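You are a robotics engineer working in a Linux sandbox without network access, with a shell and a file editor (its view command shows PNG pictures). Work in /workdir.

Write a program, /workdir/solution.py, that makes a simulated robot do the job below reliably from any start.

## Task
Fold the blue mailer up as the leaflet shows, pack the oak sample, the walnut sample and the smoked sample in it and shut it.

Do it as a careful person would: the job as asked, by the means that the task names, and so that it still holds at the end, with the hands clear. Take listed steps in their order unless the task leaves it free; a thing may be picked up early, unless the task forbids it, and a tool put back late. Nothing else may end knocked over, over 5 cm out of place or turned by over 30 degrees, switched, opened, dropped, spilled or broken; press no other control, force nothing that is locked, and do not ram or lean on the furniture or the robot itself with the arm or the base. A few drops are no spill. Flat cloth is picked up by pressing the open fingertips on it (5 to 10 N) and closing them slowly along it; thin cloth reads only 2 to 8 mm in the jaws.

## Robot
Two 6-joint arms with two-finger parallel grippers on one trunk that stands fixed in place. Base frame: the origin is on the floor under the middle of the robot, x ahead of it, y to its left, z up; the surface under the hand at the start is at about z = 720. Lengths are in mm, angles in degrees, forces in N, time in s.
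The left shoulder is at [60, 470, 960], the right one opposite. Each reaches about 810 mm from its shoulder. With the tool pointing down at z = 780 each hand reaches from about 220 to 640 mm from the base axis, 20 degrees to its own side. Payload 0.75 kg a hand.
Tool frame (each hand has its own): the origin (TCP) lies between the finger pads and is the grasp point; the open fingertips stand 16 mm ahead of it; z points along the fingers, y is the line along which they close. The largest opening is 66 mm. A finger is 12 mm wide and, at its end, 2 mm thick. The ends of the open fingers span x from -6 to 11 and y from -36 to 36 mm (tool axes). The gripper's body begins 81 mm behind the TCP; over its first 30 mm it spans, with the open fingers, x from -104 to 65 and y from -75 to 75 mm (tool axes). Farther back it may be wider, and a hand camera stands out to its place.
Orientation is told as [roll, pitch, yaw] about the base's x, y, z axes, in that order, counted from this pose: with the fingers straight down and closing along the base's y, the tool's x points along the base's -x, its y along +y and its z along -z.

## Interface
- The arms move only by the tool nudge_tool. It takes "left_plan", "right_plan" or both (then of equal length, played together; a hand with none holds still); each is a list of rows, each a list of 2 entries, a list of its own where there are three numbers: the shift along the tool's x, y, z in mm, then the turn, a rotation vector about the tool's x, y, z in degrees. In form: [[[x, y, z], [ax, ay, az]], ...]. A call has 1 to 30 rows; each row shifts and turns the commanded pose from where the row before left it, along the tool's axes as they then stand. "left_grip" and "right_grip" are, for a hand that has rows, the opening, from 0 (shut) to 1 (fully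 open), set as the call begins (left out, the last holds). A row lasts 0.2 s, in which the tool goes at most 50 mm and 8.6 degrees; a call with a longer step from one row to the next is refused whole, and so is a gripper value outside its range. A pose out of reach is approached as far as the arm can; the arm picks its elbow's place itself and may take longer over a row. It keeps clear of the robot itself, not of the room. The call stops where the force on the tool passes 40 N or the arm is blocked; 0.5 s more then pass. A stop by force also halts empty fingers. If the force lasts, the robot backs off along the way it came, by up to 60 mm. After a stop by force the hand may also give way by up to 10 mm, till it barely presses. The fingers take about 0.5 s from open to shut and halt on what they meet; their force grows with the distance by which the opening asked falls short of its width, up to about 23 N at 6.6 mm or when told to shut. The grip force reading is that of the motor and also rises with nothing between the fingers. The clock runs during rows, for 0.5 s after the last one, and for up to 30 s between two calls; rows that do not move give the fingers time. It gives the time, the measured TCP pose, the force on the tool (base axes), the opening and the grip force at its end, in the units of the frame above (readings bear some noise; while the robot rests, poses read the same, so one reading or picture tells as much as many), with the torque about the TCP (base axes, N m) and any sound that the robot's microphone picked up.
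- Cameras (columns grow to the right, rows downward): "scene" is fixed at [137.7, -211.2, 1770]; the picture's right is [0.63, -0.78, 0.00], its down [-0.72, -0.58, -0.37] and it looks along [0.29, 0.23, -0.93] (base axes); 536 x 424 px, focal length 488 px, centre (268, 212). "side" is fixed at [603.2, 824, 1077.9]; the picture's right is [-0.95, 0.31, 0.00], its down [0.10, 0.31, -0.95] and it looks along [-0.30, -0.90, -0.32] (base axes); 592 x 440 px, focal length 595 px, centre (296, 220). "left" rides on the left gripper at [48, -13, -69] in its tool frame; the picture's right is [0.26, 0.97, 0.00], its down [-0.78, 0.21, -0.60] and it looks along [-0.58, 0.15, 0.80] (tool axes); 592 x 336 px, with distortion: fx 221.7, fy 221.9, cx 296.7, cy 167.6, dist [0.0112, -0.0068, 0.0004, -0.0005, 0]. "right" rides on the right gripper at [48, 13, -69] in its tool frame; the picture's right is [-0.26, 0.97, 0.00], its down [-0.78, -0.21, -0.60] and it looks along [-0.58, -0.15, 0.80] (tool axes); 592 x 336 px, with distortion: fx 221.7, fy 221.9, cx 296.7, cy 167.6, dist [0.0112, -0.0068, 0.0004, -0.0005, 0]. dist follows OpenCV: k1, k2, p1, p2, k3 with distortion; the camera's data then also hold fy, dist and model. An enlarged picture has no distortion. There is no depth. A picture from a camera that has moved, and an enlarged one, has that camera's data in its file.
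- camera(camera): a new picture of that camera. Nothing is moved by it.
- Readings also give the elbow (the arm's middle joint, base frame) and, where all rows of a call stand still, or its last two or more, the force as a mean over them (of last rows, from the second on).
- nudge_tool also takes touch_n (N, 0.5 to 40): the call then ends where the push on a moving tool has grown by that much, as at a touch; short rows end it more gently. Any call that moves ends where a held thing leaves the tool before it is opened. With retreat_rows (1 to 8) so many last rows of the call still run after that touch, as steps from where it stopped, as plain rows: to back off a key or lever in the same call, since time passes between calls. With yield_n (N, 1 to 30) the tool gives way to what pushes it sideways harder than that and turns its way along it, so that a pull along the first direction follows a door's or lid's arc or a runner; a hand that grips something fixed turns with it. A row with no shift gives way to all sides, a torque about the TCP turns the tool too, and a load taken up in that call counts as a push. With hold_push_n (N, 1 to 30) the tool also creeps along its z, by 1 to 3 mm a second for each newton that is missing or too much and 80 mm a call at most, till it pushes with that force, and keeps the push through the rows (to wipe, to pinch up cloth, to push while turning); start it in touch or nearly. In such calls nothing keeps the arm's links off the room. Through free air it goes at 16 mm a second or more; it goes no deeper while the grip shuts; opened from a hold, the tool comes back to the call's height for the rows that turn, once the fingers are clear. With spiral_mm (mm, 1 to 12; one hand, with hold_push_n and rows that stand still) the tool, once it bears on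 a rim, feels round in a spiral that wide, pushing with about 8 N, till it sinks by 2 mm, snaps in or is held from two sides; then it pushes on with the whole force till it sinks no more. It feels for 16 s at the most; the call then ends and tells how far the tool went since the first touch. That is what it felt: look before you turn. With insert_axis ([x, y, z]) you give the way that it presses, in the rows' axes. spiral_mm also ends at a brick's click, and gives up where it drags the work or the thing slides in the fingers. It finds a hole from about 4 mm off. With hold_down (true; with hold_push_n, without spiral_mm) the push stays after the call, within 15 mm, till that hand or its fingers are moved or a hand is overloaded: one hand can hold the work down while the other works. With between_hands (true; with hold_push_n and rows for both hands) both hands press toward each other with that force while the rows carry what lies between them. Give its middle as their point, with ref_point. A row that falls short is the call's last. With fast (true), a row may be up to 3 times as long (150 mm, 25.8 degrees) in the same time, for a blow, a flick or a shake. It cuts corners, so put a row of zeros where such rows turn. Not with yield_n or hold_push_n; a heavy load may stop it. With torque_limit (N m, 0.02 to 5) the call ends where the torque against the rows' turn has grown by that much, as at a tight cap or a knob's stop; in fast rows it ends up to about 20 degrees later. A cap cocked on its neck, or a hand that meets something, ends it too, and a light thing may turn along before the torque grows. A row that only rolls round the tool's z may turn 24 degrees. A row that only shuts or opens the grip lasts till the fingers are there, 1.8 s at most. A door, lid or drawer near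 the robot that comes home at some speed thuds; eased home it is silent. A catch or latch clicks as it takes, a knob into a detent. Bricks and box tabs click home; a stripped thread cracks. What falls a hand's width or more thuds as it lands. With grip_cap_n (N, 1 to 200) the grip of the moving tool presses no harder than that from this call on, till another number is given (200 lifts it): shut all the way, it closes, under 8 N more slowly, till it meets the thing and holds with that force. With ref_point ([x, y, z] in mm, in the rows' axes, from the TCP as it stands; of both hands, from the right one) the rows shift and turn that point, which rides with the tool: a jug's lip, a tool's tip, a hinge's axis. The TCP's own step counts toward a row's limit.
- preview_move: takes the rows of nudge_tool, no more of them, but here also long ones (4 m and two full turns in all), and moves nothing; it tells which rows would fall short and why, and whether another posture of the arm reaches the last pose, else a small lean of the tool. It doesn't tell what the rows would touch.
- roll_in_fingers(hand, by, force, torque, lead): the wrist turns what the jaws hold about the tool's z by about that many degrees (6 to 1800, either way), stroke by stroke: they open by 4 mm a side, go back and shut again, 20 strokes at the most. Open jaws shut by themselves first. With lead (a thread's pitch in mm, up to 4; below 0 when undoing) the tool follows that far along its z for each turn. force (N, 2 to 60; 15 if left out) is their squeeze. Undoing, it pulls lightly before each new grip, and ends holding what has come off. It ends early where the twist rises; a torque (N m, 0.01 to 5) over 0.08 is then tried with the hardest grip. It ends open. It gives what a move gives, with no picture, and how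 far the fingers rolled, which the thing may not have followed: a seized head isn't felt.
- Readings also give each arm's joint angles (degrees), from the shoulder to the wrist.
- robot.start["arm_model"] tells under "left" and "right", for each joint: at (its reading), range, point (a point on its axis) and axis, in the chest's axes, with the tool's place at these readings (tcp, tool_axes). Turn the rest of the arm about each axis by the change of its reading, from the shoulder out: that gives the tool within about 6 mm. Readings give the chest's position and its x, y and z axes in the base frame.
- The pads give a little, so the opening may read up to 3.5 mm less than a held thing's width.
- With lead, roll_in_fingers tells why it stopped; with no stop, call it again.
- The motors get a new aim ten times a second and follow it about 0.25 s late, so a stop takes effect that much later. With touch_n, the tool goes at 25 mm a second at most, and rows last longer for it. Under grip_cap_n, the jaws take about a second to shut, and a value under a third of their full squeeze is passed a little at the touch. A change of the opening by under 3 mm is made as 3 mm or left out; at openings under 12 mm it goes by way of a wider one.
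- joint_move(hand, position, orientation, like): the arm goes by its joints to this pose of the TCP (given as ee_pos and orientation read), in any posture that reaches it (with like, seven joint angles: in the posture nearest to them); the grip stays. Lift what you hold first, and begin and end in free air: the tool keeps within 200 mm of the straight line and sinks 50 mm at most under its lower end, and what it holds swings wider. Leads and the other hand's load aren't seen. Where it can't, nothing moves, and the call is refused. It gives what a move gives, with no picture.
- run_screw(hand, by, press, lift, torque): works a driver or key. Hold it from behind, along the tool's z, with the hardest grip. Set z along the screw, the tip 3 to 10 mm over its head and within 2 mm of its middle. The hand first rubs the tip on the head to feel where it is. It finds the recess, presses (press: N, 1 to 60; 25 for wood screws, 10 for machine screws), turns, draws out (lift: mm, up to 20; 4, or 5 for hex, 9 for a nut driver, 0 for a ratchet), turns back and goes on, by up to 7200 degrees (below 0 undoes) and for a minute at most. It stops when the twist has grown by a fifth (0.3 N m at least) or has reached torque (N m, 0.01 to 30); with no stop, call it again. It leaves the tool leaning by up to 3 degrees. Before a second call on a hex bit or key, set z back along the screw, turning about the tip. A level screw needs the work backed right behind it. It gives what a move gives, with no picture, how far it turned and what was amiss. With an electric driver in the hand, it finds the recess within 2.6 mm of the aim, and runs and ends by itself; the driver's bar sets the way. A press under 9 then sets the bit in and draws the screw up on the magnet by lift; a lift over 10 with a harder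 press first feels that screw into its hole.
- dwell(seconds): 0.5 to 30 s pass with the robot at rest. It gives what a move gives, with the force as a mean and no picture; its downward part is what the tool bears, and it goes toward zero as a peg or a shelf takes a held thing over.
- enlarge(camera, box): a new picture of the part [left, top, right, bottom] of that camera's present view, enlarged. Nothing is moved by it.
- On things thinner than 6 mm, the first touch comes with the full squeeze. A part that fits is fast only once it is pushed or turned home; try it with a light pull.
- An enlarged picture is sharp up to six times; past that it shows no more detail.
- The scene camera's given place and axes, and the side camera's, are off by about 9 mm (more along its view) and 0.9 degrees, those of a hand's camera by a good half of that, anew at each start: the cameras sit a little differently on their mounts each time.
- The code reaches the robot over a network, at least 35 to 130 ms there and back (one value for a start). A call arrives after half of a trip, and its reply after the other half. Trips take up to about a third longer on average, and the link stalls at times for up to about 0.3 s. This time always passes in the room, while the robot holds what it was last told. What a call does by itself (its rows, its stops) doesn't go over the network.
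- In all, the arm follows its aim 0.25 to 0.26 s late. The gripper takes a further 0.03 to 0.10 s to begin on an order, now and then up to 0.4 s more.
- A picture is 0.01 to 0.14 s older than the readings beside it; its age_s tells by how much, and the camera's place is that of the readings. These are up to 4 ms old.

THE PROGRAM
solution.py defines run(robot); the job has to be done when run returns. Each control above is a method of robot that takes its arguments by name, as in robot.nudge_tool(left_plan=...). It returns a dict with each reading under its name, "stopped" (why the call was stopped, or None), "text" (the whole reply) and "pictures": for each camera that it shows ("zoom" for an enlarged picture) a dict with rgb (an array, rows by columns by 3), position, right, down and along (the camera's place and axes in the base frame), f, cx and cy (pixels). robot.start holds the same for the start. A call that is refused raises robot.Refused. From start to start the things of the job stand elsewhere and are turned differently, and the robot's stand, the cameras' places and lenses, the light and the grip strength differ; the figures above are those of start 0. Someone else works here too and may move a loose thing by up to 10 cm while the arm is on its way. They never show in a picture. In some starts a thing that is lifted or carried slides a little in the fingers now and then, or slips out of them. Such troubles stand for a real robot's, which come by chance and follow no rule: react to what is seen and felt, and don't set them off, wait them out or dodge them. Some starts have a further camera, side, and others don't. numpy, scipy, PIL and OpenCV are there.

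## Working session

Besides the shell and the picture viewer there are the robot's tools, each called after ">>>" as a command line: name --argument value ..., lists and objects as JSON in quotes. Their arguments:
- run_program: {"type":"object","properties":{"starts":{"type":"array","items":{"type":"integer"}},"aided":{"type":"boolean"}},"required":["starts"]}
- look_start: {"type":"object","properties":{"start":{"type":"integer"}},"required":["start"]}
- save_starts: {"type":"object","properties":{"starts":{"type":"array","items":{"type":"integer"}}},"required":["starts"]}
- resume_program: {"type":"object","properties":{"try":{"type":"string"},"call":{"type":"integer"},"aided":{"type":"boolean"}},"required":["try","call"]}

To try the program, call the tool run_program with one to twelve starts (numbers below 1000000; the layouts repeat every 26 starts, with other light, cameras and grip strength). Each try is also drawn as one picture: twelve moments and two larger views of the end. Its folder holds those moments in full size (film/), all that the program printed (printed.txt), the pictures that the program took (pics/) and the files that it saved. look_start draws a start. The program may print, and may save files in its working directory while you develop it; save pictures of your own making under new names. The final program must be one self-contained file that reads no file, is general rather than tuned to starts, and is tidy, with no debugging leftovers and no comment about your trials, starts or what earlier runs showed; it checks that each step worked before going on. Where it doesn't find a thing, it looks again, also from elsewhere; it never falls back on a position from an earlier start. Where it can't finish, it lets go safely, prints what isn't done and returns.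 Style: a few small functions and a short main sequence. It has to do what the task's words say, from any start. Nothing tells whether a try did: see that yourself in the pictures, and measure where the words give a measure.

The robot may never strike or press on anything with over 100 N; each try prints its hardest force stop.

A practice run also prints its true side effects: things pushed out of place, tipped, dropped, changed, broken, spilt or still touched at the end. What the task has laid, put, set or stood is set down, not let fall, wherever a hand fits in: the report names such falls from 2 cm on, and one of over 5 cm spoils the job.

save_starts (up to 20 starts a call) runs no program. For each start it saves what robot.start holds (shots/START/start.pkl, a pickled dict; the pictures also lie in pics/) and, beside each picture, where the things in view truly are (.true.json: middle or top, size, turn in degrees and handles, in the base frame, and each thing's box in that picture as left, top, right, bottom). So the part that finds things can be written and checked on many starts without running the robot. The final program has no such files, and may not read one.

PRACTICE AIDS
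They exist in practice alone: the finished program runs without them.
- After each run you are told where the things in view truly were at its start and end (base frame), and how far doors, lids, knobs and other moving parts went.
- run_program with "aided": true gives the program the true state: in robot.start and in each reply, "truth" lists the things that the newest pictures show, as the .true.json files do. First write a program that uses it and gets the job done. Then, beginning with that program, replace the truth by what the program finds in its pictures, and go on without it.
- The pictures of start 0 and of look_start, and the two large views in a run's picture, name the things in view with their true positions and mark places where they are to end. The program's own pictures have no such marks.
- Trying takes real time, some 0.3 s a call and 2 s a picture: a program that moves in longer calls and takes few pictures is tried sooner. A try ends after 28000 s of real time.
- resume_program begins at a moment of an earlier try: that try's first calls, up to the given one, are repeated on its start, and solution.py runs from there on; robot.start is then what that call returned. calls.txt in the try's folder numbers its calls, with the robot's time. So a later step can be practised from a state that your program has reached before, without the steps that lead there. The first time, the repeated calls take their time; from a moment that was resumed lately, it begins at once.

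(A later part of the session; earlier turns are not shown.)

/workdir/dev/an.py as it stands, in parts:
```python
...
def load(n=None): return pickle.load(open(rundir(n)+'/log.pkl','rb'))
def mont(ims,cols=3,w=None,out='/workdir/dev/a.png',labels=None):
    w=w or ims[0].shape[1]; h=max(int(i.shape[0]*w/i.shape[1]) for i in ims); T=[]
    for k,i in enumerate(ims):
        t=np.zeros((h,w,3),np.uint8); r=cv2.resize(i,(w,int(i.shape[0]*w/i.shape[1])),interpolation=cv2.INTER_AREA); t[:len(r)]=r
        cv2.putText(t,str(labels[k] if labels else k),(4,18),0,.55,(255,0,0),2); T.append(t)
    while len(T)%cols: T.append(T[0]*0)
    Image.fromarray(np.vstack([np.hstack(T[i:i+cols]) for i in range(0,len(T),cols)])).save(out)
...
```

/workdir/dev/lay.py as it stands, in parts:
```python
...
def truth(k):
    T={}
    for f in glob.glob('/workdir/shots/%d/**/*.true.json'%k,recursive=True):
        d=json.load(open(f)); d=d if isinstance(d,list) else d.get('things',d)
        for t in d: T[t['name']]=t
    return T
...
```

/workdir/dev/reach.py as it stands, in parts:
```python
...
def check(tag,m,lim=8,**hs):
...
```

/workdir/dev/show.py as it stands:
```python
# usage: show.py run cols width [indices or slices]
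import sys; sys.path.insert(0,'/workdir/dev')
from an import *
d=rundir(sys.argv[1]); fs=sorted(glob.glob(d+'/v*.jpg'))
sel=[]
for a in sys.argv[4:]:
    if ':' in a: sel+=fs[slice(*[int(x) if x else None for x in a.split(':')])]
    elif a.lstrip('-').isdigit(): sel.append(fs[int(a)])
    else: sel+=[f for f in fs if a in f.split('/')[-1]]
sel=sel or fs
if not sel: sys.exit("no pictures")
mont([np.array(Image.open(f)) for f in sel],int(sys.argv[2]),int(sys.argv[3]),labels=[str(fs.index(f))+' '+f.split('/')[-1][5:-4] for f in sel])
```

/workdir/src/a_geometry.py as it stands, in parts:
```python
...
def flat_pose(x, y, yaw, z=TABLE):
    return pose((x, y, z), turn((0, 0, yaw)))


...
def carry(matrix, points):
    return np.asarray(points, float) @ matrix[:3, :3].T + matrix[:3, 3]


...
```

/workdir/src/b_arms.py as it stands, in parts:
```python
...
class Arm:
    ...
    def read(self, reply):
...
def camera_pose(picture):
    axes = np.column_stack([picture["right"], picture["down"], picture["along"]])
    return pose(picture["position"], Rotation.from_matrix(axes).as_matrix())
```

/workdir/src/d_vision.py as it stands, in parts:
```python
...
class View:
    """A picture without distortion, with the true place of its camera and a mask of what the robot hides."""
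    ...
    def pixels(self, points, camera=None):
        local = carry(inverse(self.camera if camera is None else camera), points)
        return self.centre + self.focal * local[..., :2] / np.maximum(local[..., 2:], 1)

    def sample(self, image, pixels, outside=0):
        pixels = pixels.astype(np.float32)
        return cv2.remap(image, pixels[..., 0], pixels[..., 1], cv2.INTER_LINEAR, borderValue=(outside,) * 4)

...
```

```bash
cd /workdir; for f in e14 e16 e18 e20 e21 e22 e23 e24 e25; do echo "## $f"; cat dev/$f.py; done; cat dev/build.sh dev/log.sh dev/lay.py dev/an.py dev/dry.py
```

```text
## e14
@safe
def run(robot):
    rig,eyes=begin(robot,'/workdir/runs/009_start25/ck_cal.pkl'); x=X(rig,eyes); rig.place0=eyes.mailer.place.copy()
    for a in rig.arms.values(): a.push=np.zeros(3)
    hold(x,'left',0,-20,12,w=60)
    f,P=catch(x,'right','back',(92,200.8),71,-19,10,20,(40,),push=4,lift=1.2,cams=())
    x.go(6,right=[f(swung('back',P,a)) for a in(30,20,15)],F={'right':[(0,-3,0),(0,-2,0),(0,0,0)]})
    x.go(6,right=[f(swung('back',P+(5,15,0),a)) for a in(15,1)]); ang(x,'rel')
    x.go(4,right=[f(swung('back',P+(-2,-7,0),1))])
    g=lambda a: finger(swung('back',P+(-2+min(a,60)/6,-7-min(a,60)/6,0),a),71,-19,10,20+a/10,66)
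    sweep(x,'right',g,lambda a:(0,-2*cs(a)[1],1.2*cs(a)[0]),1,92); rig.robot.dwell(seconds=5); ang(x,'held')
    sweep(x,'right',g,None,92,35); x.go(20,right=[pose((70,0,10))@g(35),pose((100,-100,40))@g(35)]); ang(x,'rel')
    drag(x,'left',flat_pose(400,10,-90)); unhold(x,'left',30); retruth(x)
    hold2(x,'left',aimed((0,20,5.5),38),18,44,30)
    f,P=catch(x,'right','front',(28,-112.8),-90,0,10,24,(33,),push=9,lift=3.5,cams=())
    x.go(4,right=[f(swung('front',P,a)) for a in(25,15)],F={'right':[(0,4,0),(0,0,0)]})
    x.go(4,right=[f(swung('front',P+(0,-10,0),a)) for a in(15,2)]); ang(x,'rel')
    unhold(x,'left',20); hold2(x,'left',aimed((45,30,5.5),35),12,0,20)
    P=np.array((45,-112.8,0.3)); g=lambda a: finger(swung('front',P+(0,4+min(a,60)/6,-1),a),-90,0,10,24+min(a,60)/6,50)
    x.go(8,right=finger(P+(0,-8,3),-90,0,10,24,50),grips={'right':50})
    sweep(x,'right',g,lambda a:(0,3*cs(a)[1],3*cs(a)[0]),0,145); rig.robot.dwell(seconds=6); ang(x,'held')
    sweep(x,'right',g,None,145,62); x.go(20,right=pose((30,0,70))@g(62)); ang(x,'rel')
    unhold(x,'left',90); hold2(x,'left',aimed((185,0,5),30),14,60)
    checkpoint(rig,eyes,'a')
    g=lambda a: finger(swung('back',(102,178,-1),a),90,0,10,25,50)
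    x.go(30,right=[aimed((200,0,130),25),pose((70,0,0))@g(38)],grips={'right':50}); x.go(10,right=g(38)); x.shot('under',cams=('side',))
    sweep(x,'right',g,lambda a:(0,-1.5*cs(a)[1],1.5*cs(a)[0]),38,138,15); rig.robot.dwell(seconds=6); x.err('right'); x.shot('138',cams=('side',))
    sweep(x,'right',g,None,138,68,15); x.go(20,right=pose((80,0,0))@g(68)); x.shot('rel')
    unhold(x,'left',100); retruth(x); hold2(x,'left',aimed((40,8,6),35,-15,-5),12,30)
    checkpoint(rig,eyes,'b')
    eyes.mailer.folds.update(front=80,back=80)
    ear(x,'right','front'); ear(x,'right','back'); x.shot('ears',120,(70,0,40))
    unhold(x,'left',100); x.go(30,left=aimed((200,0,100),45)); hold2(x,'right',aimed((40,8,6),35,-15,-5),12,30)
    checkpoint(rig,eyes,'c')
    ear(x,'left','front'); ear(x,'left','back'); x.shot('ears',120,(0,0,40))
    checkpoint(rig,eyes,'d')
## e16
@safe
def run(robot):
    rig,eyes=begin(robot,'/workdir/runs/026_start25/ck_a.pkl',140); x=X(rig,eyes)
    P=np.array((25,-112.8,0.3)); g=lambda a: finger(swung('front',P+(0,14,-1),a),-90,0,10,15,40)
    x.go(20,right=[pose((0,0,40))@g(60),g(60)],grips={'right':40})
    F=lambda a:(0,3*cs(a)[1],3*cs(a)[0]-np.interp(a,(130,152),(0,6)))
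    sweep(x,'right',g,F,60,128); ang(x,'at')
    for a in(134,140,146,152): sweep(x,'right',g,F,a-6,a,0.6); x.err('right'); ang(x,'at')
    rig.robot.dwell(seconds=6); x.err('right'); ang(x,'held')
    sweep(x,'right',g,None,152,66); x.go(20,right=pose((30,0,70))@g(66)); ang(x,'rel'); retruth(x)
    g=lambda a: finger(swung('back',(95,180,-1),a),90,0,10,25,50)
    x.go(30,right=[aimed((200,0,130),25),pose((70,0,0))@g(38)],grips={'right':50}); x.go(10,right=g(38))
    sweep(x,'right',g,lambda a:(0,-1.5*cs(a)[1],1.5*cs(a)[0]),38,130,15); rig.robot.dwell(seconds=3)
    sweep(x,'right',g,None,130,58,15); x.go(20,right=pose((70,0,0))@g(58)); ang(x,'rel')
    g=lambda a,u=95,r=128,lean=10: finger(swung('back',(u,51.5+r,-1),a),90,0,lean,np.interp(u,(70,95),(10,25)),0)
    x.go(15,right=[pose((70,0,0))@g(55),g(55)],grips={'right':0}); x.shot('under',cams=('side',))
    F=lambda a:(0,-1.5*cs(a)[1],1.5*cs(a)[0])
    sweep(x,'right',g,F,55,132,15); x.shot('132',cams=('side',))
    x.go(8,right=[g(132,70,110,20),g(132,62,48,25)],F={'right':[F(132),np.array(F(132))*2]}); x.shot('slid',cams=('side',))
    sweep(x,'right',lambda a:g(a,62,48,25),lambda a:(0,-3*cs(a)[1],3*cs(a)[0]-np.interp(a,(130,152),(0,6))),132,152,0.6); x.err('right'); ang(x,'at'); rig.robot.dwell(seconds=6); x.err('right'); x.shot('held',cams=('side',))
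    x.go(8,right=[g(132,62,48,25),g(130,70,110,20),g(130)],F={'right':(0,0,0)})
    sweep(x,'right',g,None,130,70,10); x.go(20,right=pose((80,0,0))@g(70)); x.shot('rel'); retruth(x)
    eyes.mailer.folds.update(front=86,back=84)
    ear(x,'right','front'); ear(x,'right','back')
    unhold(x,'left',60); hold2(x,'right',aimed((170,0,5),30),14,60)
    ear(x,'left','front'); ear(x,'left','back'); x.shot('ears',120,(0,0,40))
## e18
@safe
def run(robot):
    rig,eyes=begin(robot,'/workdir/runs/030_start25/ck_229.pkl'); x=X(rig,eyes); retruth(x)
    eyes.mailer.folds.update(front=80,back=82)
    ear2(x,'left','back'); retruth(x); backtap(x,'left'); retruth(x)
    unhold(x,'right',40); x.go(20,right=aimed((230,-20,110),15,0,-60)); retruth(x)
    eyes.mailer.folds.update(front=90,back=86); pinch_front(x,'left'); x.shot('pinched'); retruth(x)
    raise_side(x,'right'); retruth(x)
    roll2(x,'right')
## e20
@safe
def run(robot):
    rig,eyes=begin(robot,'/workdir/runs/032_start25/ck_321.pkl'); x=X(rig,eyes); n='right'
    x.go(10,right=pose((0,0,90))@x.at(n)); x.go(30,right=aimed((190,-40,140),10,0,0)); retruth(x)
    pinch_front(x,'right',44); retruth(x)
    raise2(x,'left'); retruth(x)
    roll3(x,'left'); retruth(x)
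    x.go(10,left=aimed((83,-6,80),12,-90,90),grips={'left':0}); rig.settle('left')
    x.go(3,left=aimed((83,-6,65),12,-90,90)); press(x,'left',(0,0,-15)); ang(x,'pressed'); press(x,'left',(0,0,0)); x.go(10,left=aimed((83,-6,100),12,-90,90)); ang(x,'off')
## e21
@safe
def run(robot):
    rig,eyes=begin(robot,'/workdir/runs/034_start25/ck_365.pkl'); x=X(rig,eyes); n='left'; rig.heard=''
    squeeze(x,n); retruth(x)
    if 'click' not in rig.heard: return
    x.go(10,left=aimed((83,-6,80),12,-90,90),grips={'left':0}); rig.settle('left')
    x.go(3,left=aimed((83,-6,65),12,-90,90)); press(x,'left',(0,0,-15)); ang(x,'pressed'); press(x,'left',(0,0,0)); x.go(10,left=aimed((83,-6,100),12,-90,90)); ang(x,'off')
    x.go(30,left=aimed((220,-20,150),5,0,0)); x.shot('tray')
## e22
@safe
def run(robot):
    rig,eyes=begin(robot,'/workdir/runs/036_start25/ck_398.pkl'); x=X(rig,eyes); retruth(x); eyes.mailer.folds.update(front=90,back=90)
    T={'oak':dict(centre=(549,376),yaw=162),'walnut':dict(centre=(514,273),yaw=127),'smoked':dict(centre=(471,-215),yaw=-91)}
    for k,s in enumerate(T): pack(x,s,k,T[s]); retruth(x)
    x.shot('packed',120)
    bend_tuck(x)
## e23
@safe
def run(robot):
    rig,eyes=begin(robot,'/workdir/runs/037_start25/ck_476.pkl'); x=X(rig,eyes); retruth(x)
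    bend_tuck(x,top=140); retruth(x); eyes.mailer.folds.update(tuck=72,lid=10)
    pinch3(x,'left',force=0); a=rig.arms['left']; to=flat_pose(380,0,-90)
    rig.move({'left':to@inverse(eyes.mailer.place)@a.aim()},5); eyes.mailer.place=to; press(x,'left',(0,0,-8)); retruth(x)
    wing(x,'right'); eyes.mailer.folds['right wing']=90
    unpinch3(x,'left'); retruth(x); pinch3(x,'right'); retruth(x); wing(x,'left'); eyes.mailer.folds['left wing']=90
    x.go(30,left=aimed((260,-20,130),30,0,0)); unpinch3(x,'right'); retruth(x); x.shot('wings',130,(0,0,80))
    eyes.mailer.folds.update(dict.fromkeys(['back','tuck','left wing','right wing','lid'],0))
    close_lid(x)
## e24
@safe
def run(robot):
    rig,eyes=begin(robot,'/workdir/runs/038_start25/ck_495.pkl'); x=X(rig,eyes); retruth(x)
    jto(x,'right',aimed((260,0,170),25,0,0)); eyes.mailer.folds.update(tuck=65,lid=0)
    pinch3(x,'left',force=0); a=rig.arms['left']; to=flat_pose(375,-10,-90)
    rig.move({'left':to@inverse(eyes.mailer.place)@a.aim()},5); eyes.mailer.place=to; press(x,'left',(0,0,-8)); retruth(x)
    wing(x,'right'); eyes.mailer.folds['right wing']=90
    unpinch3(x,'left'); retruth(x); pinch3(x,'right'); retruth(x); wing(x,'left'); eyes.mailer.folds['left wing']=90
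    unpinch3(x,'right'); retruth(x); x.shot('wings',130,(0,0,80),('scene',))
    holdtop(x,'left'); retruth(x)
    eyes.mailer.folds.update(dict.fromkeys(['back','tuck','left wing','right wing','lid'],0))
    crease_lid(x,'right')
## e25
@safe
def run(robot):
    rig,eyes=begin(robot,'/workdir/runs/041_start25/ck_580.pkl'); x=X(rig,eyes); retruth(x)
    tuck_in(x,'right')
#!/bin/bash
cd /workdir; cat src/*.py dev/hook.py "$@" > solution.py; python3 -m py_compile solution.py
#!/bin/bash
# log.sh regex-of-angles-to-drop cols width
cd /workdir; R=$(ls runs|tail -1); sed -E "s/ (${1:-xxx})=[-0-9.]+//g; s/\.0([],])/\1/g; s/ +/ /g" runs/$R/log.txt; python3 dev/show.py ${R:0:3} ${2:-4} ${3:-400}; date
import sys,json,glob,pickle; sys.path.insert(0,'/workdir/dev')
import numpy as np
src=''.join(open(f).read() for f in sorted(glob.glob('/workdir/src/*.py'))); exec(src)
def truth(k):
    T={}
    for f in glob.glob('/workdir/shots/%d/**/*.true.json'%k,recursive=True):
        d=json.load(open(f)); d=d if isinstance(d,list) else d.get('things',d)
        for t in d: T[t['name']]=t
    return T
if __name__=='__main__':
  for k in range(26):
    st=pickle.load(open('/workdir/shots/%d/start.pkl'%k,'rb')); T=truth(k); m=T['blue mailer']; out='%2d M(%3d,%4d,%4d) ch%s'%(k,*m['centre'][:2],m['yaw'],np.round(st['chest position']).astype(int))
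    for s in('oak','walnut','smoked'):
        t=T.get(s+' sample')
        if not t: out+=' %s ?'%s; continue
        n='left' if t['centre'][1]>0 else 'right'; a=Arm(n,st); r=[]
        for yaw in(t['yaw']-90,t['yaw']+90):
            ok=''
            for tilt in(18,30):
                P=flat_pose(*t['centre'][:2],yaw)@for_hand(n,aimed((0,0,5),tilt,-90,90)); best=None
                for q6 in(-120,0,120):
                    j=a.joints.copy(); j[5]=q6; j=a.joints_for(P,j)
                    if j is not None and j[4]>5: best=j
                ok+='-' if best is None else '%d'%min(9,(best[2]-18)//8)
            r.append(ok)
        out+=' %s(%3d,%4d,%4d) %s'%(s[0],*t['centre'][:2],t['yaw'],'/'.join(r))
    print(out)
import sys,glob,pickle,numpy as np,cv2
sys.path.insert(0,'/workdir/dev')
from base import *
from PIL import Image
np.set_printoptions(precision=1,suppress=True,linewidth=200)
def rundir(n=None):
    ds=sorted(glob.glob('/workdir/runs/*'),key=lambda d:int(d.split('/')[-1].split('_')[0]))
    if n is None: return ds[-1]
    if int(n)<0: return ds[int(n)]
    return [d for d in ds if int(d.split('/')[-1].split('_')[0])==int(n)][0]
def load(n=None): return pickle.load(open(rundir(n)+'/log.pkl','rb'))
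def mont(ims,cols=3,w=None,out='/workdir/dev/a.png',labels=None):
    w=w or ims[0].shape[1]; h=max(int(i.shape[0]*w/i.shape[1]) for i in ims); T=[]
    for k,i in enumerate(ims):
        t=np.zeros((h,w,3),np.uint8); r=cv2.resize(i,(w,int(i.shape[0]*w/i.shape[1])),interpolation=cv2.INTER_AREA); t[:len(r)]=r
        cv2.putText(t,str(labels[k] if labels else k),(4,18),0,.55,(255,0,0),2); T.append(t)
    while len(T)%cols: T.append(T[0]*0)
    Image.fromarray(np.vstack([np.hstack(T[i:i+cols]) for i in range(0,len(T),cols)])).save(out)
HALF=[(0,-102.3),(5.3,-103.7),(9.3,-107.6),(10.7,-112.8),(85.5,-112.8),(85.5,-110.3),(107,-108.5),(132.3,-94.5),(132.3,-58),(128.7,-54.5),(86,-54.5),(86,-52),(92,-53),(150,-53),(150,-49.3),(215,-46),(215,46),(150,49.3),(150,53),(92,53),(86,52),(86,54.5),(128.7,54.5),(132.3,58),(132.3,94.5),(107,108.5),(85.5,110.3),(85.5,112.4),(78,112.4),(78,115),(86.5,116.5),(104,126),(117,139.6),(129.3,157),(129.3,188),(78,206),(78,212.5),(72.5,212.5),(72.5,249),(70,259),(62.5,266.5),(52.5,269),(0,269)]
OUT=np.array(HALF+[(-u,v) for u,v in HALF[-2:0:-1]],float)
# dry run of solution.py (dev experiment build): ideal arms, no pictures. Reports reach, wrist angle and clearances per move.
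import sys,os,pickle,numpy as np
os.makedirs('/tmp/dry',exist_ok=True); os.chdir('/tmp/dry')
G={}; exec(open('/workdir/solution.py').read(),G); globals().update({k:v for k,v in G.items() if not k.startswith('__')})
from scipy.spatial import ConvexHull
PART=['f-','f+','rail','body','D405','cam']
def dense(h):
    s=np.linspace(0,1,5)[:,None,None,None]; return np.unique((h[:,None]*s+h*(1-s)).reshape(-1,3).round(1),axis=0)
_H={}
def prep(w):
    w=round(w)
    if w not in _H: _H[w]=[(dense(h),ConvexHull(h).equations) for h in hand_hulls(w)]
    return _H[w]
BE=(dense(BEAM),ConvexHull(BEAM).equations)
def d2(A,TA,B,TB):
    M=inverse(TA)@TB
    return min((carry(M,B[0])@A[1][:,:3].T+A[1][:,3]).max(1).min(),(carry(inverse(M),A[0])@B[1][:,:3].T+B[1][:,3]).max(1).min())
class Fake:
    class Refused(Exception): pass
    start={}; truth={}
    def __getattr__(s,k): return lambda **kw: {'text':'','stopped':None}
import traceback
_row=Arm.row_to
def row_to(s,j,p):
    s.__dict__.setdefault('trk',[]).append(j); return _row(s,j,p)
Arm.row_to=row_to
EY=[]
if 'begin' in G:
    _bg=G['begin']
    def bg(*a,**k):
        r=_bg(*a,**k); EY.append(r[1]); return r
    G['begin']=bg
_P={k:(lambda h:(dense(h),ConvexHull(h).equations))(np.array([(u,v,z) for u,v in PANELS[k][3] for z in(0,3)])) for k in PANELS}
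def send(rig,rows,grips,**o):
    m=EY[0].mailer if EY else None; FR={k:f for k,f in m.frames().items() if f[2,2]<0.99} if m else {}
    for n,w in grips.items(): rig.arms[n].width=w
    tr={n:a.__dict__.pop('trk',[]) or [a.goal] for n,a in rig.arms.items()}; N=max(map(len,tr.values())); w={}
    def note(k,v,t=''):
        if v<w.get(k,(1e9,))[0]: w[k]=(v,t)
    for i in sorted(set(list(range(0,N,2))+[N-1])):
        T={}
        for n,a in rig.arms.items():
            j=tr[n][min(i,len(tr[n])-1)]; T[n]=a.tip(j)
            if n in rows:
                note('q6',175-abs(j[5]),n); note('q5',abs(j[4]),n); note('elbow',j[2],n)
                for p,h in zip(PART,prep(a.width)):
                    if p[0]!='f': note('table',carry(T[n],h[0])[:,2].min()-TABLE,n+p)
                    for k,f in FR.items():
                        if p[0]!='f': note('card',d2(_P[k],f,h,T[n]),n+' '+p+'/'+k)
                        elif k in('front','back','lid'): note('finger',d2(_P[k],f,h,T[n]),n+' '+p+'/'+k)
                    note('beam',d2(BE,np.eye(4),h,T[n]),n+p)
        if np.linalg.norm(T['left'][:3,3]-T['right'][:3,3])<330:
            for p,h in zip(PART,prep(rig.arms['left'].width)):
                for q,g in zip(PART,prep(rig.arms['right'].width)): note('hands',d2(h,T['left'],g,T['right']),p+'/'+q)
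    lim=dict(q6=8,card=6,finger=3,q5=13,elbow=24,table=10,beam=15,hands=28); bad=['%s %.0f %s'%(k,*v) for k,v in w.items() if v[0]<lim[k]]
    if bad: print(where(),'; '.join(bad))
    for a in rig.arms.values(): a.joints=a.goal.copy()
_L=open('/workdir/solution.py').read().split('\n')
def where():
    f=[x for x in traceback.extract_stack() if x.filename=='<string>']; f=max(f,key=lambda x:x.lineno if 'fn(robot)' not in _L[x.lineno-1] else 0)
    return 'L%d[%s]'%(f.lineno,_L[f.lineno-1].strip()[:45])
Rig.send=send; Rig.take=lambda s,r:None; Rig.picture=lambda *a,**k:None
for k in('snap','retruth','ang','checkpoint','say','err'): G[k]=lambda *a,**k:None
if 'drag' in G:
    _dr=G['drag']
    def dr(x,n,to,**k): _dr(x,n,to,**k); x.eyes.mailer.place=pose((-10,-8,0))@to
    G['drag']=dr
_mv=Rig.move
def mv(s,*a,**k):
    try: _mv(s,*a,**k)
    except Trouble as e: print(where(),e); raise
Rig.move=mv
G['run'](Fake()); print('dry done')
```

```bash
cd /workdir; cat > dev/s1.py <<'E'
from lay import *
from an import mont
ims=[];lab=[]
for k in range(26):
    st=pickle.load(open('/workdir/shots/%d/start.pkl'%k,'rb')); T=truth(k); p=st['pictures']['scene']; v=View(p,camera_pose(p))
    d=[json.load(open(f)) for f in glob.glob('/workdir/shots/%d/pics/*scene*.true.json'%k)][0]['things']
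    out='%2d '%k
    B={t['name']:t for t in d}
    for s in('oak','walnut','smoked'):
        t=B.get(s+' sample')
        if not t: out+=' %s hidden               '%s[0]; continue
        if k==0 and s=='oak': print(t)
        l,tp,r,b=t['box'] if 'box' in t else t['box_px']
        c=((l+r)//2,(tp+b)//2); h=30
        im=cv2.copyMakeBorder(p['rgb'],h,h,h,h,cv2.BORDER_CONSTANT)[int(c[1]):int(c[1])+2*h,int(c[0]):int(c[0])+2*h]
        ims.append(cv2.resize(im,(120,120),interpolation=cv2.INTER_NEAREST)); lab.append('%d%s'%(k,s[0]))
    if k==0: print(sorted(T))
mont(ims,12,120,labels=lab)
E
cd dev; python3 s1.py
```

```text
{'name': 'oak sample', 'centre': [539.0, 302.0, 728.0], 'size': [84.0, 40.0, 16.0], 'yaw': 167.0, 'tilt': 0, 'foot_top_z': [720.0, 736.0], 'box': [184, 123, 220, 155]}
['blue mailer', 'blue mailer back wall', 'blue mailer inside', 'blue mailer left back ear', 'blue mailer left inner wall', 'blue mailer left lid wing', 'blue mailer left outer wall', 'blue mailer left wall top', 'blue mailer right back ear', 'blue mailer right inner wall', 'blue mailer right lid wing', 'blue mailer right outer wall', 'blue mailer right wall top', 'oak sample', 'smoked sample', 'walnut sample']Traceback (most recent call last):
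  File "/workdir/dev/s1.py", line 13, in <module>
    l,tp,r,b=t['box'] if 'box' in t else t['box_px']
                                         ~^^^^^^^^^^
KeyError: 'box_px'
```

```bash
cd /workdir/dev; python3 - <<'E'
import re
s=open('s1.py').read()
s=s.replace("l,tp,r,b=t['box'] if 'box' in t else t['box_px']","l,tp=r,b=v.pixels(np.array(t['centre']))")
s=s.replace("        if k==0 and s=='oak': print(t)\n","")
open('s1.py','w').write(s)
E
python3 s1.py
```

```text
['blue mailer', 'blue mailer back wall', 'blue mailer inside', 'blue mailer left back ear', 'blue mailer left inner wall', 'blue mailer left lid wing', 'blue mailer left outer wall', 'blue mailer left wall top', 'blue mailer right back ear', 'blue mailer right inner wall', 'blue mailer right lid wing', 'blue mailer right outer wall', 'blue mailer right wall top', 'oak sample', 'smoked sample', 'walnut sample']
```

View /workdir/dev/a.png

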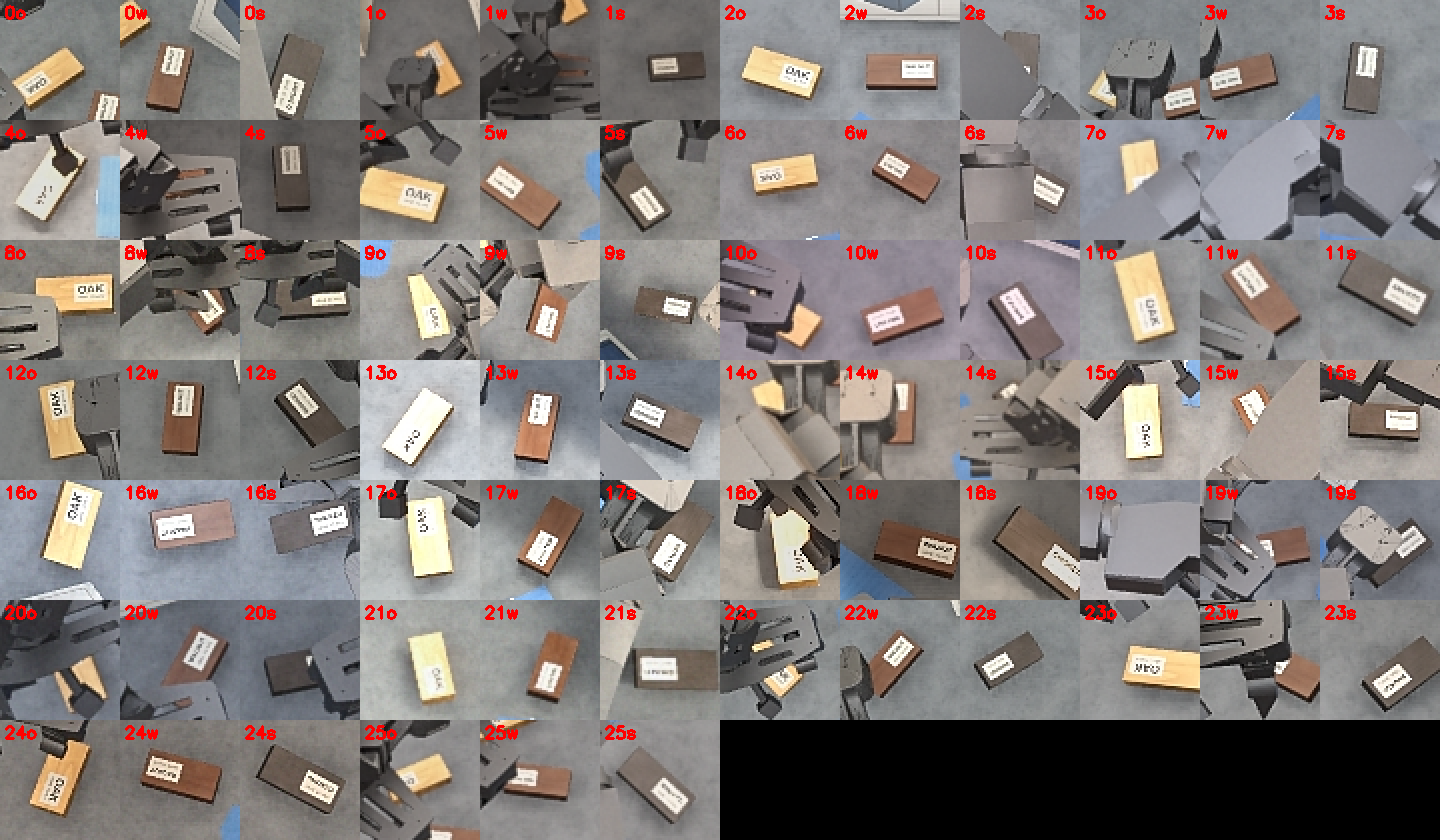

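```bash
cd /workdir/dev; python3 lay.py; python3 - <<'E'
from lay import *
from an import mont
N={}
ims=[]
for k in range(26):
    T=truth(k)
    for n,t in T.items():
        if not n.startswith('blue') and 'sample' not in n: N.setdefault(n,[]).append((k,t.get('centre'),t.get('size')))
    st=pickle.load(open('/workdir/shots/%d/start.pkl'%k,'rb')); p=st['pictures']['scene']; v=View(p,camera_pose(p))
    g=np.dstack(np.meshgrid(np.arange(700,150,-2.5),np.arange(800,150,-2.5)))[...,::-1]
    im=v.sample(v.rgb,v.pixels(np.dstack([g,np.full(g.shape[:2],730)]))).astype(np.uint8)
    ims.append(im)
for n,l in N.items(): print(n,len(l),l[:3])
mont(ims,7,220)
E
```

```text
 0 M(249,  24, -79) ch[  0   0 960] o(539, 302, 167) 3-/99 w(531, 206,  27) 78/3- s(434,-335,-165) 97/99
 1 M(321, -21,-107) ch[  0   0 960] o(637, 219,  31) -3/-- w(521, 218,  79) 54/77 s(570,-425,  93) 76/66
 2 M(345, 123,-123) ch[  0   0 960] o(430, 424,-101) 99/99 w(552, 236, -84) 77/2- s(510,-160, 179) --/89
 3 M(357, 131,-128) ch[  0   0 960] o(558, 467, 158) 4-/99 w(538, 367, 111) 64/99 s(438,-160,  -4) 99/53
 4 M(311,  -6,-100) ch[  0   0 960] o(375, 255, 140) 98/99 w(494, 227,  91) 64/99 s(617,-228,  -7) 56/--
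 5 M(320, -88,-113) ch[  0   0 960] o(417, 249,-126) 99/99 w(523,  43,  32) --/-- s(481,-346,-169) 75/99
 6 M(304, 100,-110) ch[  0   0 960] o(397, 398, 156) 99/99 w(555, 302, 113) 3-/89 s(386,-193, -63) 98/99
 7 M(350,-101, -97) ch[  0   0 960] o(438, 324,-170) 97/99 w(485, 185,  -5) 99/3- s(451,-335, 119) 99/99
 8 M(281,  -6,-110) ch[  0   0 960] o(526, 168, -92) 67/-- w(441, 312,-146) 98/99 s(446,-270, -91) 87/99
 9 M(311, -34, -52) ch[  0   0 960] o(463, 248,  57) 99/88 w(466, 408,  25) 99/87 s(553,-261, 124) 54/66
10 M(310, 130, -94) ch[  0   0 960] o(543, 409,  69) 88/76 w(563, 271, 120) --/89 s(517,-205,  41) 99/--
11 M(345, -39, -56) ch[  0   0 960] o(357, 248,-143) 99/99 w(561, 247,  57) 55/43 s(527,-267, -99) 53/89
12 M(330, -74, -62) ch[  0   0 960] o(539, 237,  -3) 89/-- w(650, 131, -19) -3/-- s(533,-277,  20) --/3-
13 M(327,  71,-111) ch[  0   0 960] o(397, 394, 160) 99/-9 w(563, 301,   3) 99/-- s(548,-168,  78) 67/--
14 M(328, -14, -79) ch[  0   0 960] o(470, 301,-158) 76/99 w(547, 218,  -1) 89/-- s(510,-177,  35) -9/--
15 M(344, -68,-109) ch[  0   0 960] o(360, 198, 173) 97/99 w(504, 271,  17) 99/53 s(407,-321,-108) 99/99
16 M(381,-169,-104) ch[  0   0 960] o(572, 202, 151) --/-- w(529,  33, -92) -3/-- s(447,-419,  94) 99/99
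17 M(378,  -5,-119) ch[  0   0 960] o(351, 258,  43) 99/99 w(572, 186,-174) --/67 s(508,-259, 180) 4-/99
18 M(254,  89, -70) ch[  0   0 960] o(411, 356,-113) 99/99 w(551, 177, -48) 78/-- s(455,-254, -71) 98/99
19 M(353,-101, -71) ch[  0   0 960] o(386, 350, -41) 99/99 w(463, 143, 143) --/-9 s(610,-227, -12) 56/--
20 M(312, -78, -59) ch[  0   0 960] o(429, 236,   4) 99/76 w(538, 156, -46) 79/-- s(535,-270, -98) 53/88
21 M(361,  28,-122) ch[  0   0 960] o(361, 284,-100) 99/99 w(520, 269,-131) 65/88 s(474,-260, 156) 75/99
22 M(293,  79, -87) ch[  0   0 960] o(427, 315,-149) 98/99 w(591, 309, -54) 78/-- s(515,-269, 107) 77/76
23 M(271, -57, -98) ch[  0   0 960] o(397, 197,  79) 87/99 w(520, 133,  56) 3-/33 s(345,-311, 122) 99/99
24 M(324,  86, -93) ch[  0   0 960] o(454, 368,-174) 87/99 w(522, 270,  99) 53/89 s(393,-269, -93) 99/99
25 M(312, -28, -84) ch[  0   0 960] o(549, 376, 162) 4-/99 w(514, 273, 127) 4-/99 s(447,-216, -90) 76/99
six-sided core 5 [(2, [508.0, 585.0, 798.0], [20.0, 23.0, 128.0]), (5, [458.0, 435.0, 798.0], [20.0, 23.0, 128.0]), (6, [508.0, 585.0, 798.0], [20.0, 23.0, 128.0])]
steel collar 5 [(2, [423.0, 520.0, 725.0], [18.0, 18.0, 10.0]), (5, [373.0, 370.0, 725.0], [18.0, 18.0, 10.0]), (10, [423.0, 470.0, 725.0], [18.0, 18.0, 10.0])]
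brass wing nut 4 [(2, [348.0, 518.0, 730.0], [40.0, 16.0, 21.0]), (5, [298.0, 368.0, 730.0], [40.0, 16.0, 21.0]), (10, [348.0, 468.0, 730.0], [40.0, 16.0, 21.0])]
```

View /workdir/dev/a.png

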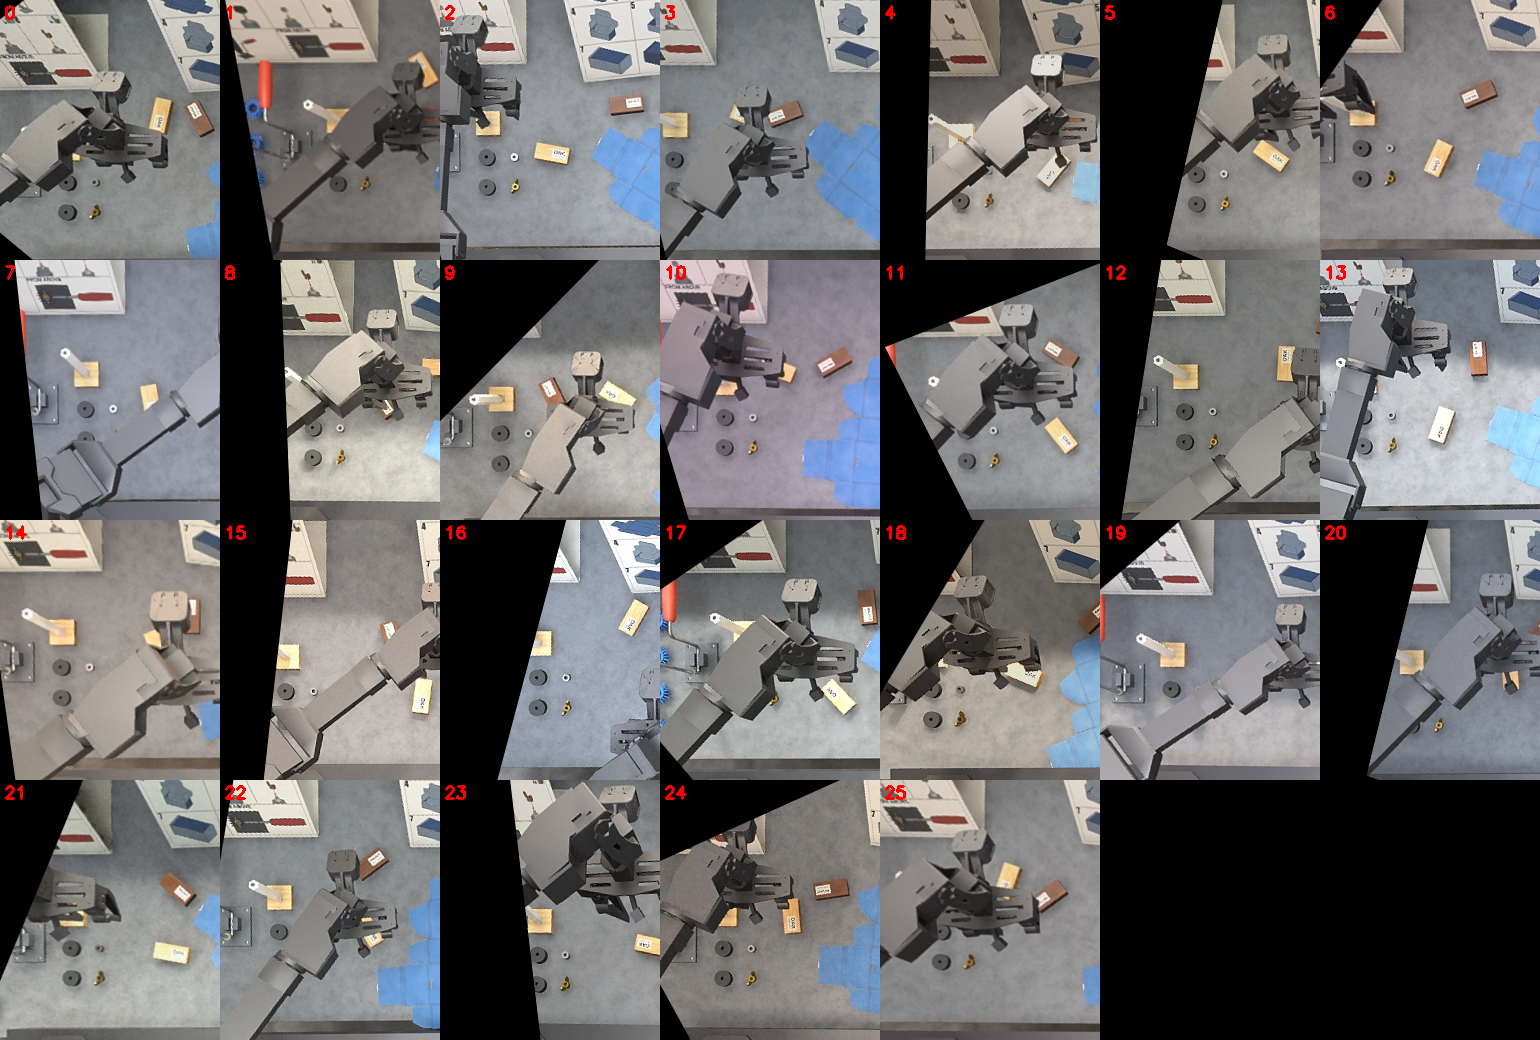

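```bash
cd /workdir/dev
python3 - <<'E'
from lay import *
from an import mont
ims=[];lab=[]
for k in range(26):
    T=truth(k); st=pickle.load(open('/workdir/shots/%d/start.pkl'%k,'rb'))
    for cam in('scene','left','right'):
        p=st['pictures'][cam]; v=View(p,camera_pose(p))
        for s in('oak','walnut','smoked'):
            t=T.get(s+' sample')
            if not t: continue
            P=flat_pose(*t['centre'][:2],t['yaw'],736)
            d=np.linalg.norm(P[:3,3]-v.camera[:3,3])/v.focal[0]; q=v.pixels(P[:3,3])
            if d>1.62 or not(30<q[0]<v.rgb.shape[1]-30 and 30<q[1]<v.rgb.shape[0]-30): continue
            g=np.dstack(np.meshgrid(np.arange(-70,70,.5),np.arange(50,-50,-.5),[0]))
            ims.append(v.sample(v.rgb,v.pixels(carry(P,g))).astype(np.uint8)); lab.append('%d%s%s'%(k,cam[0],s[0]))
print(len(ims)); mont(ims[:20],5,280,labels=lab)
E
```

```text
20
```

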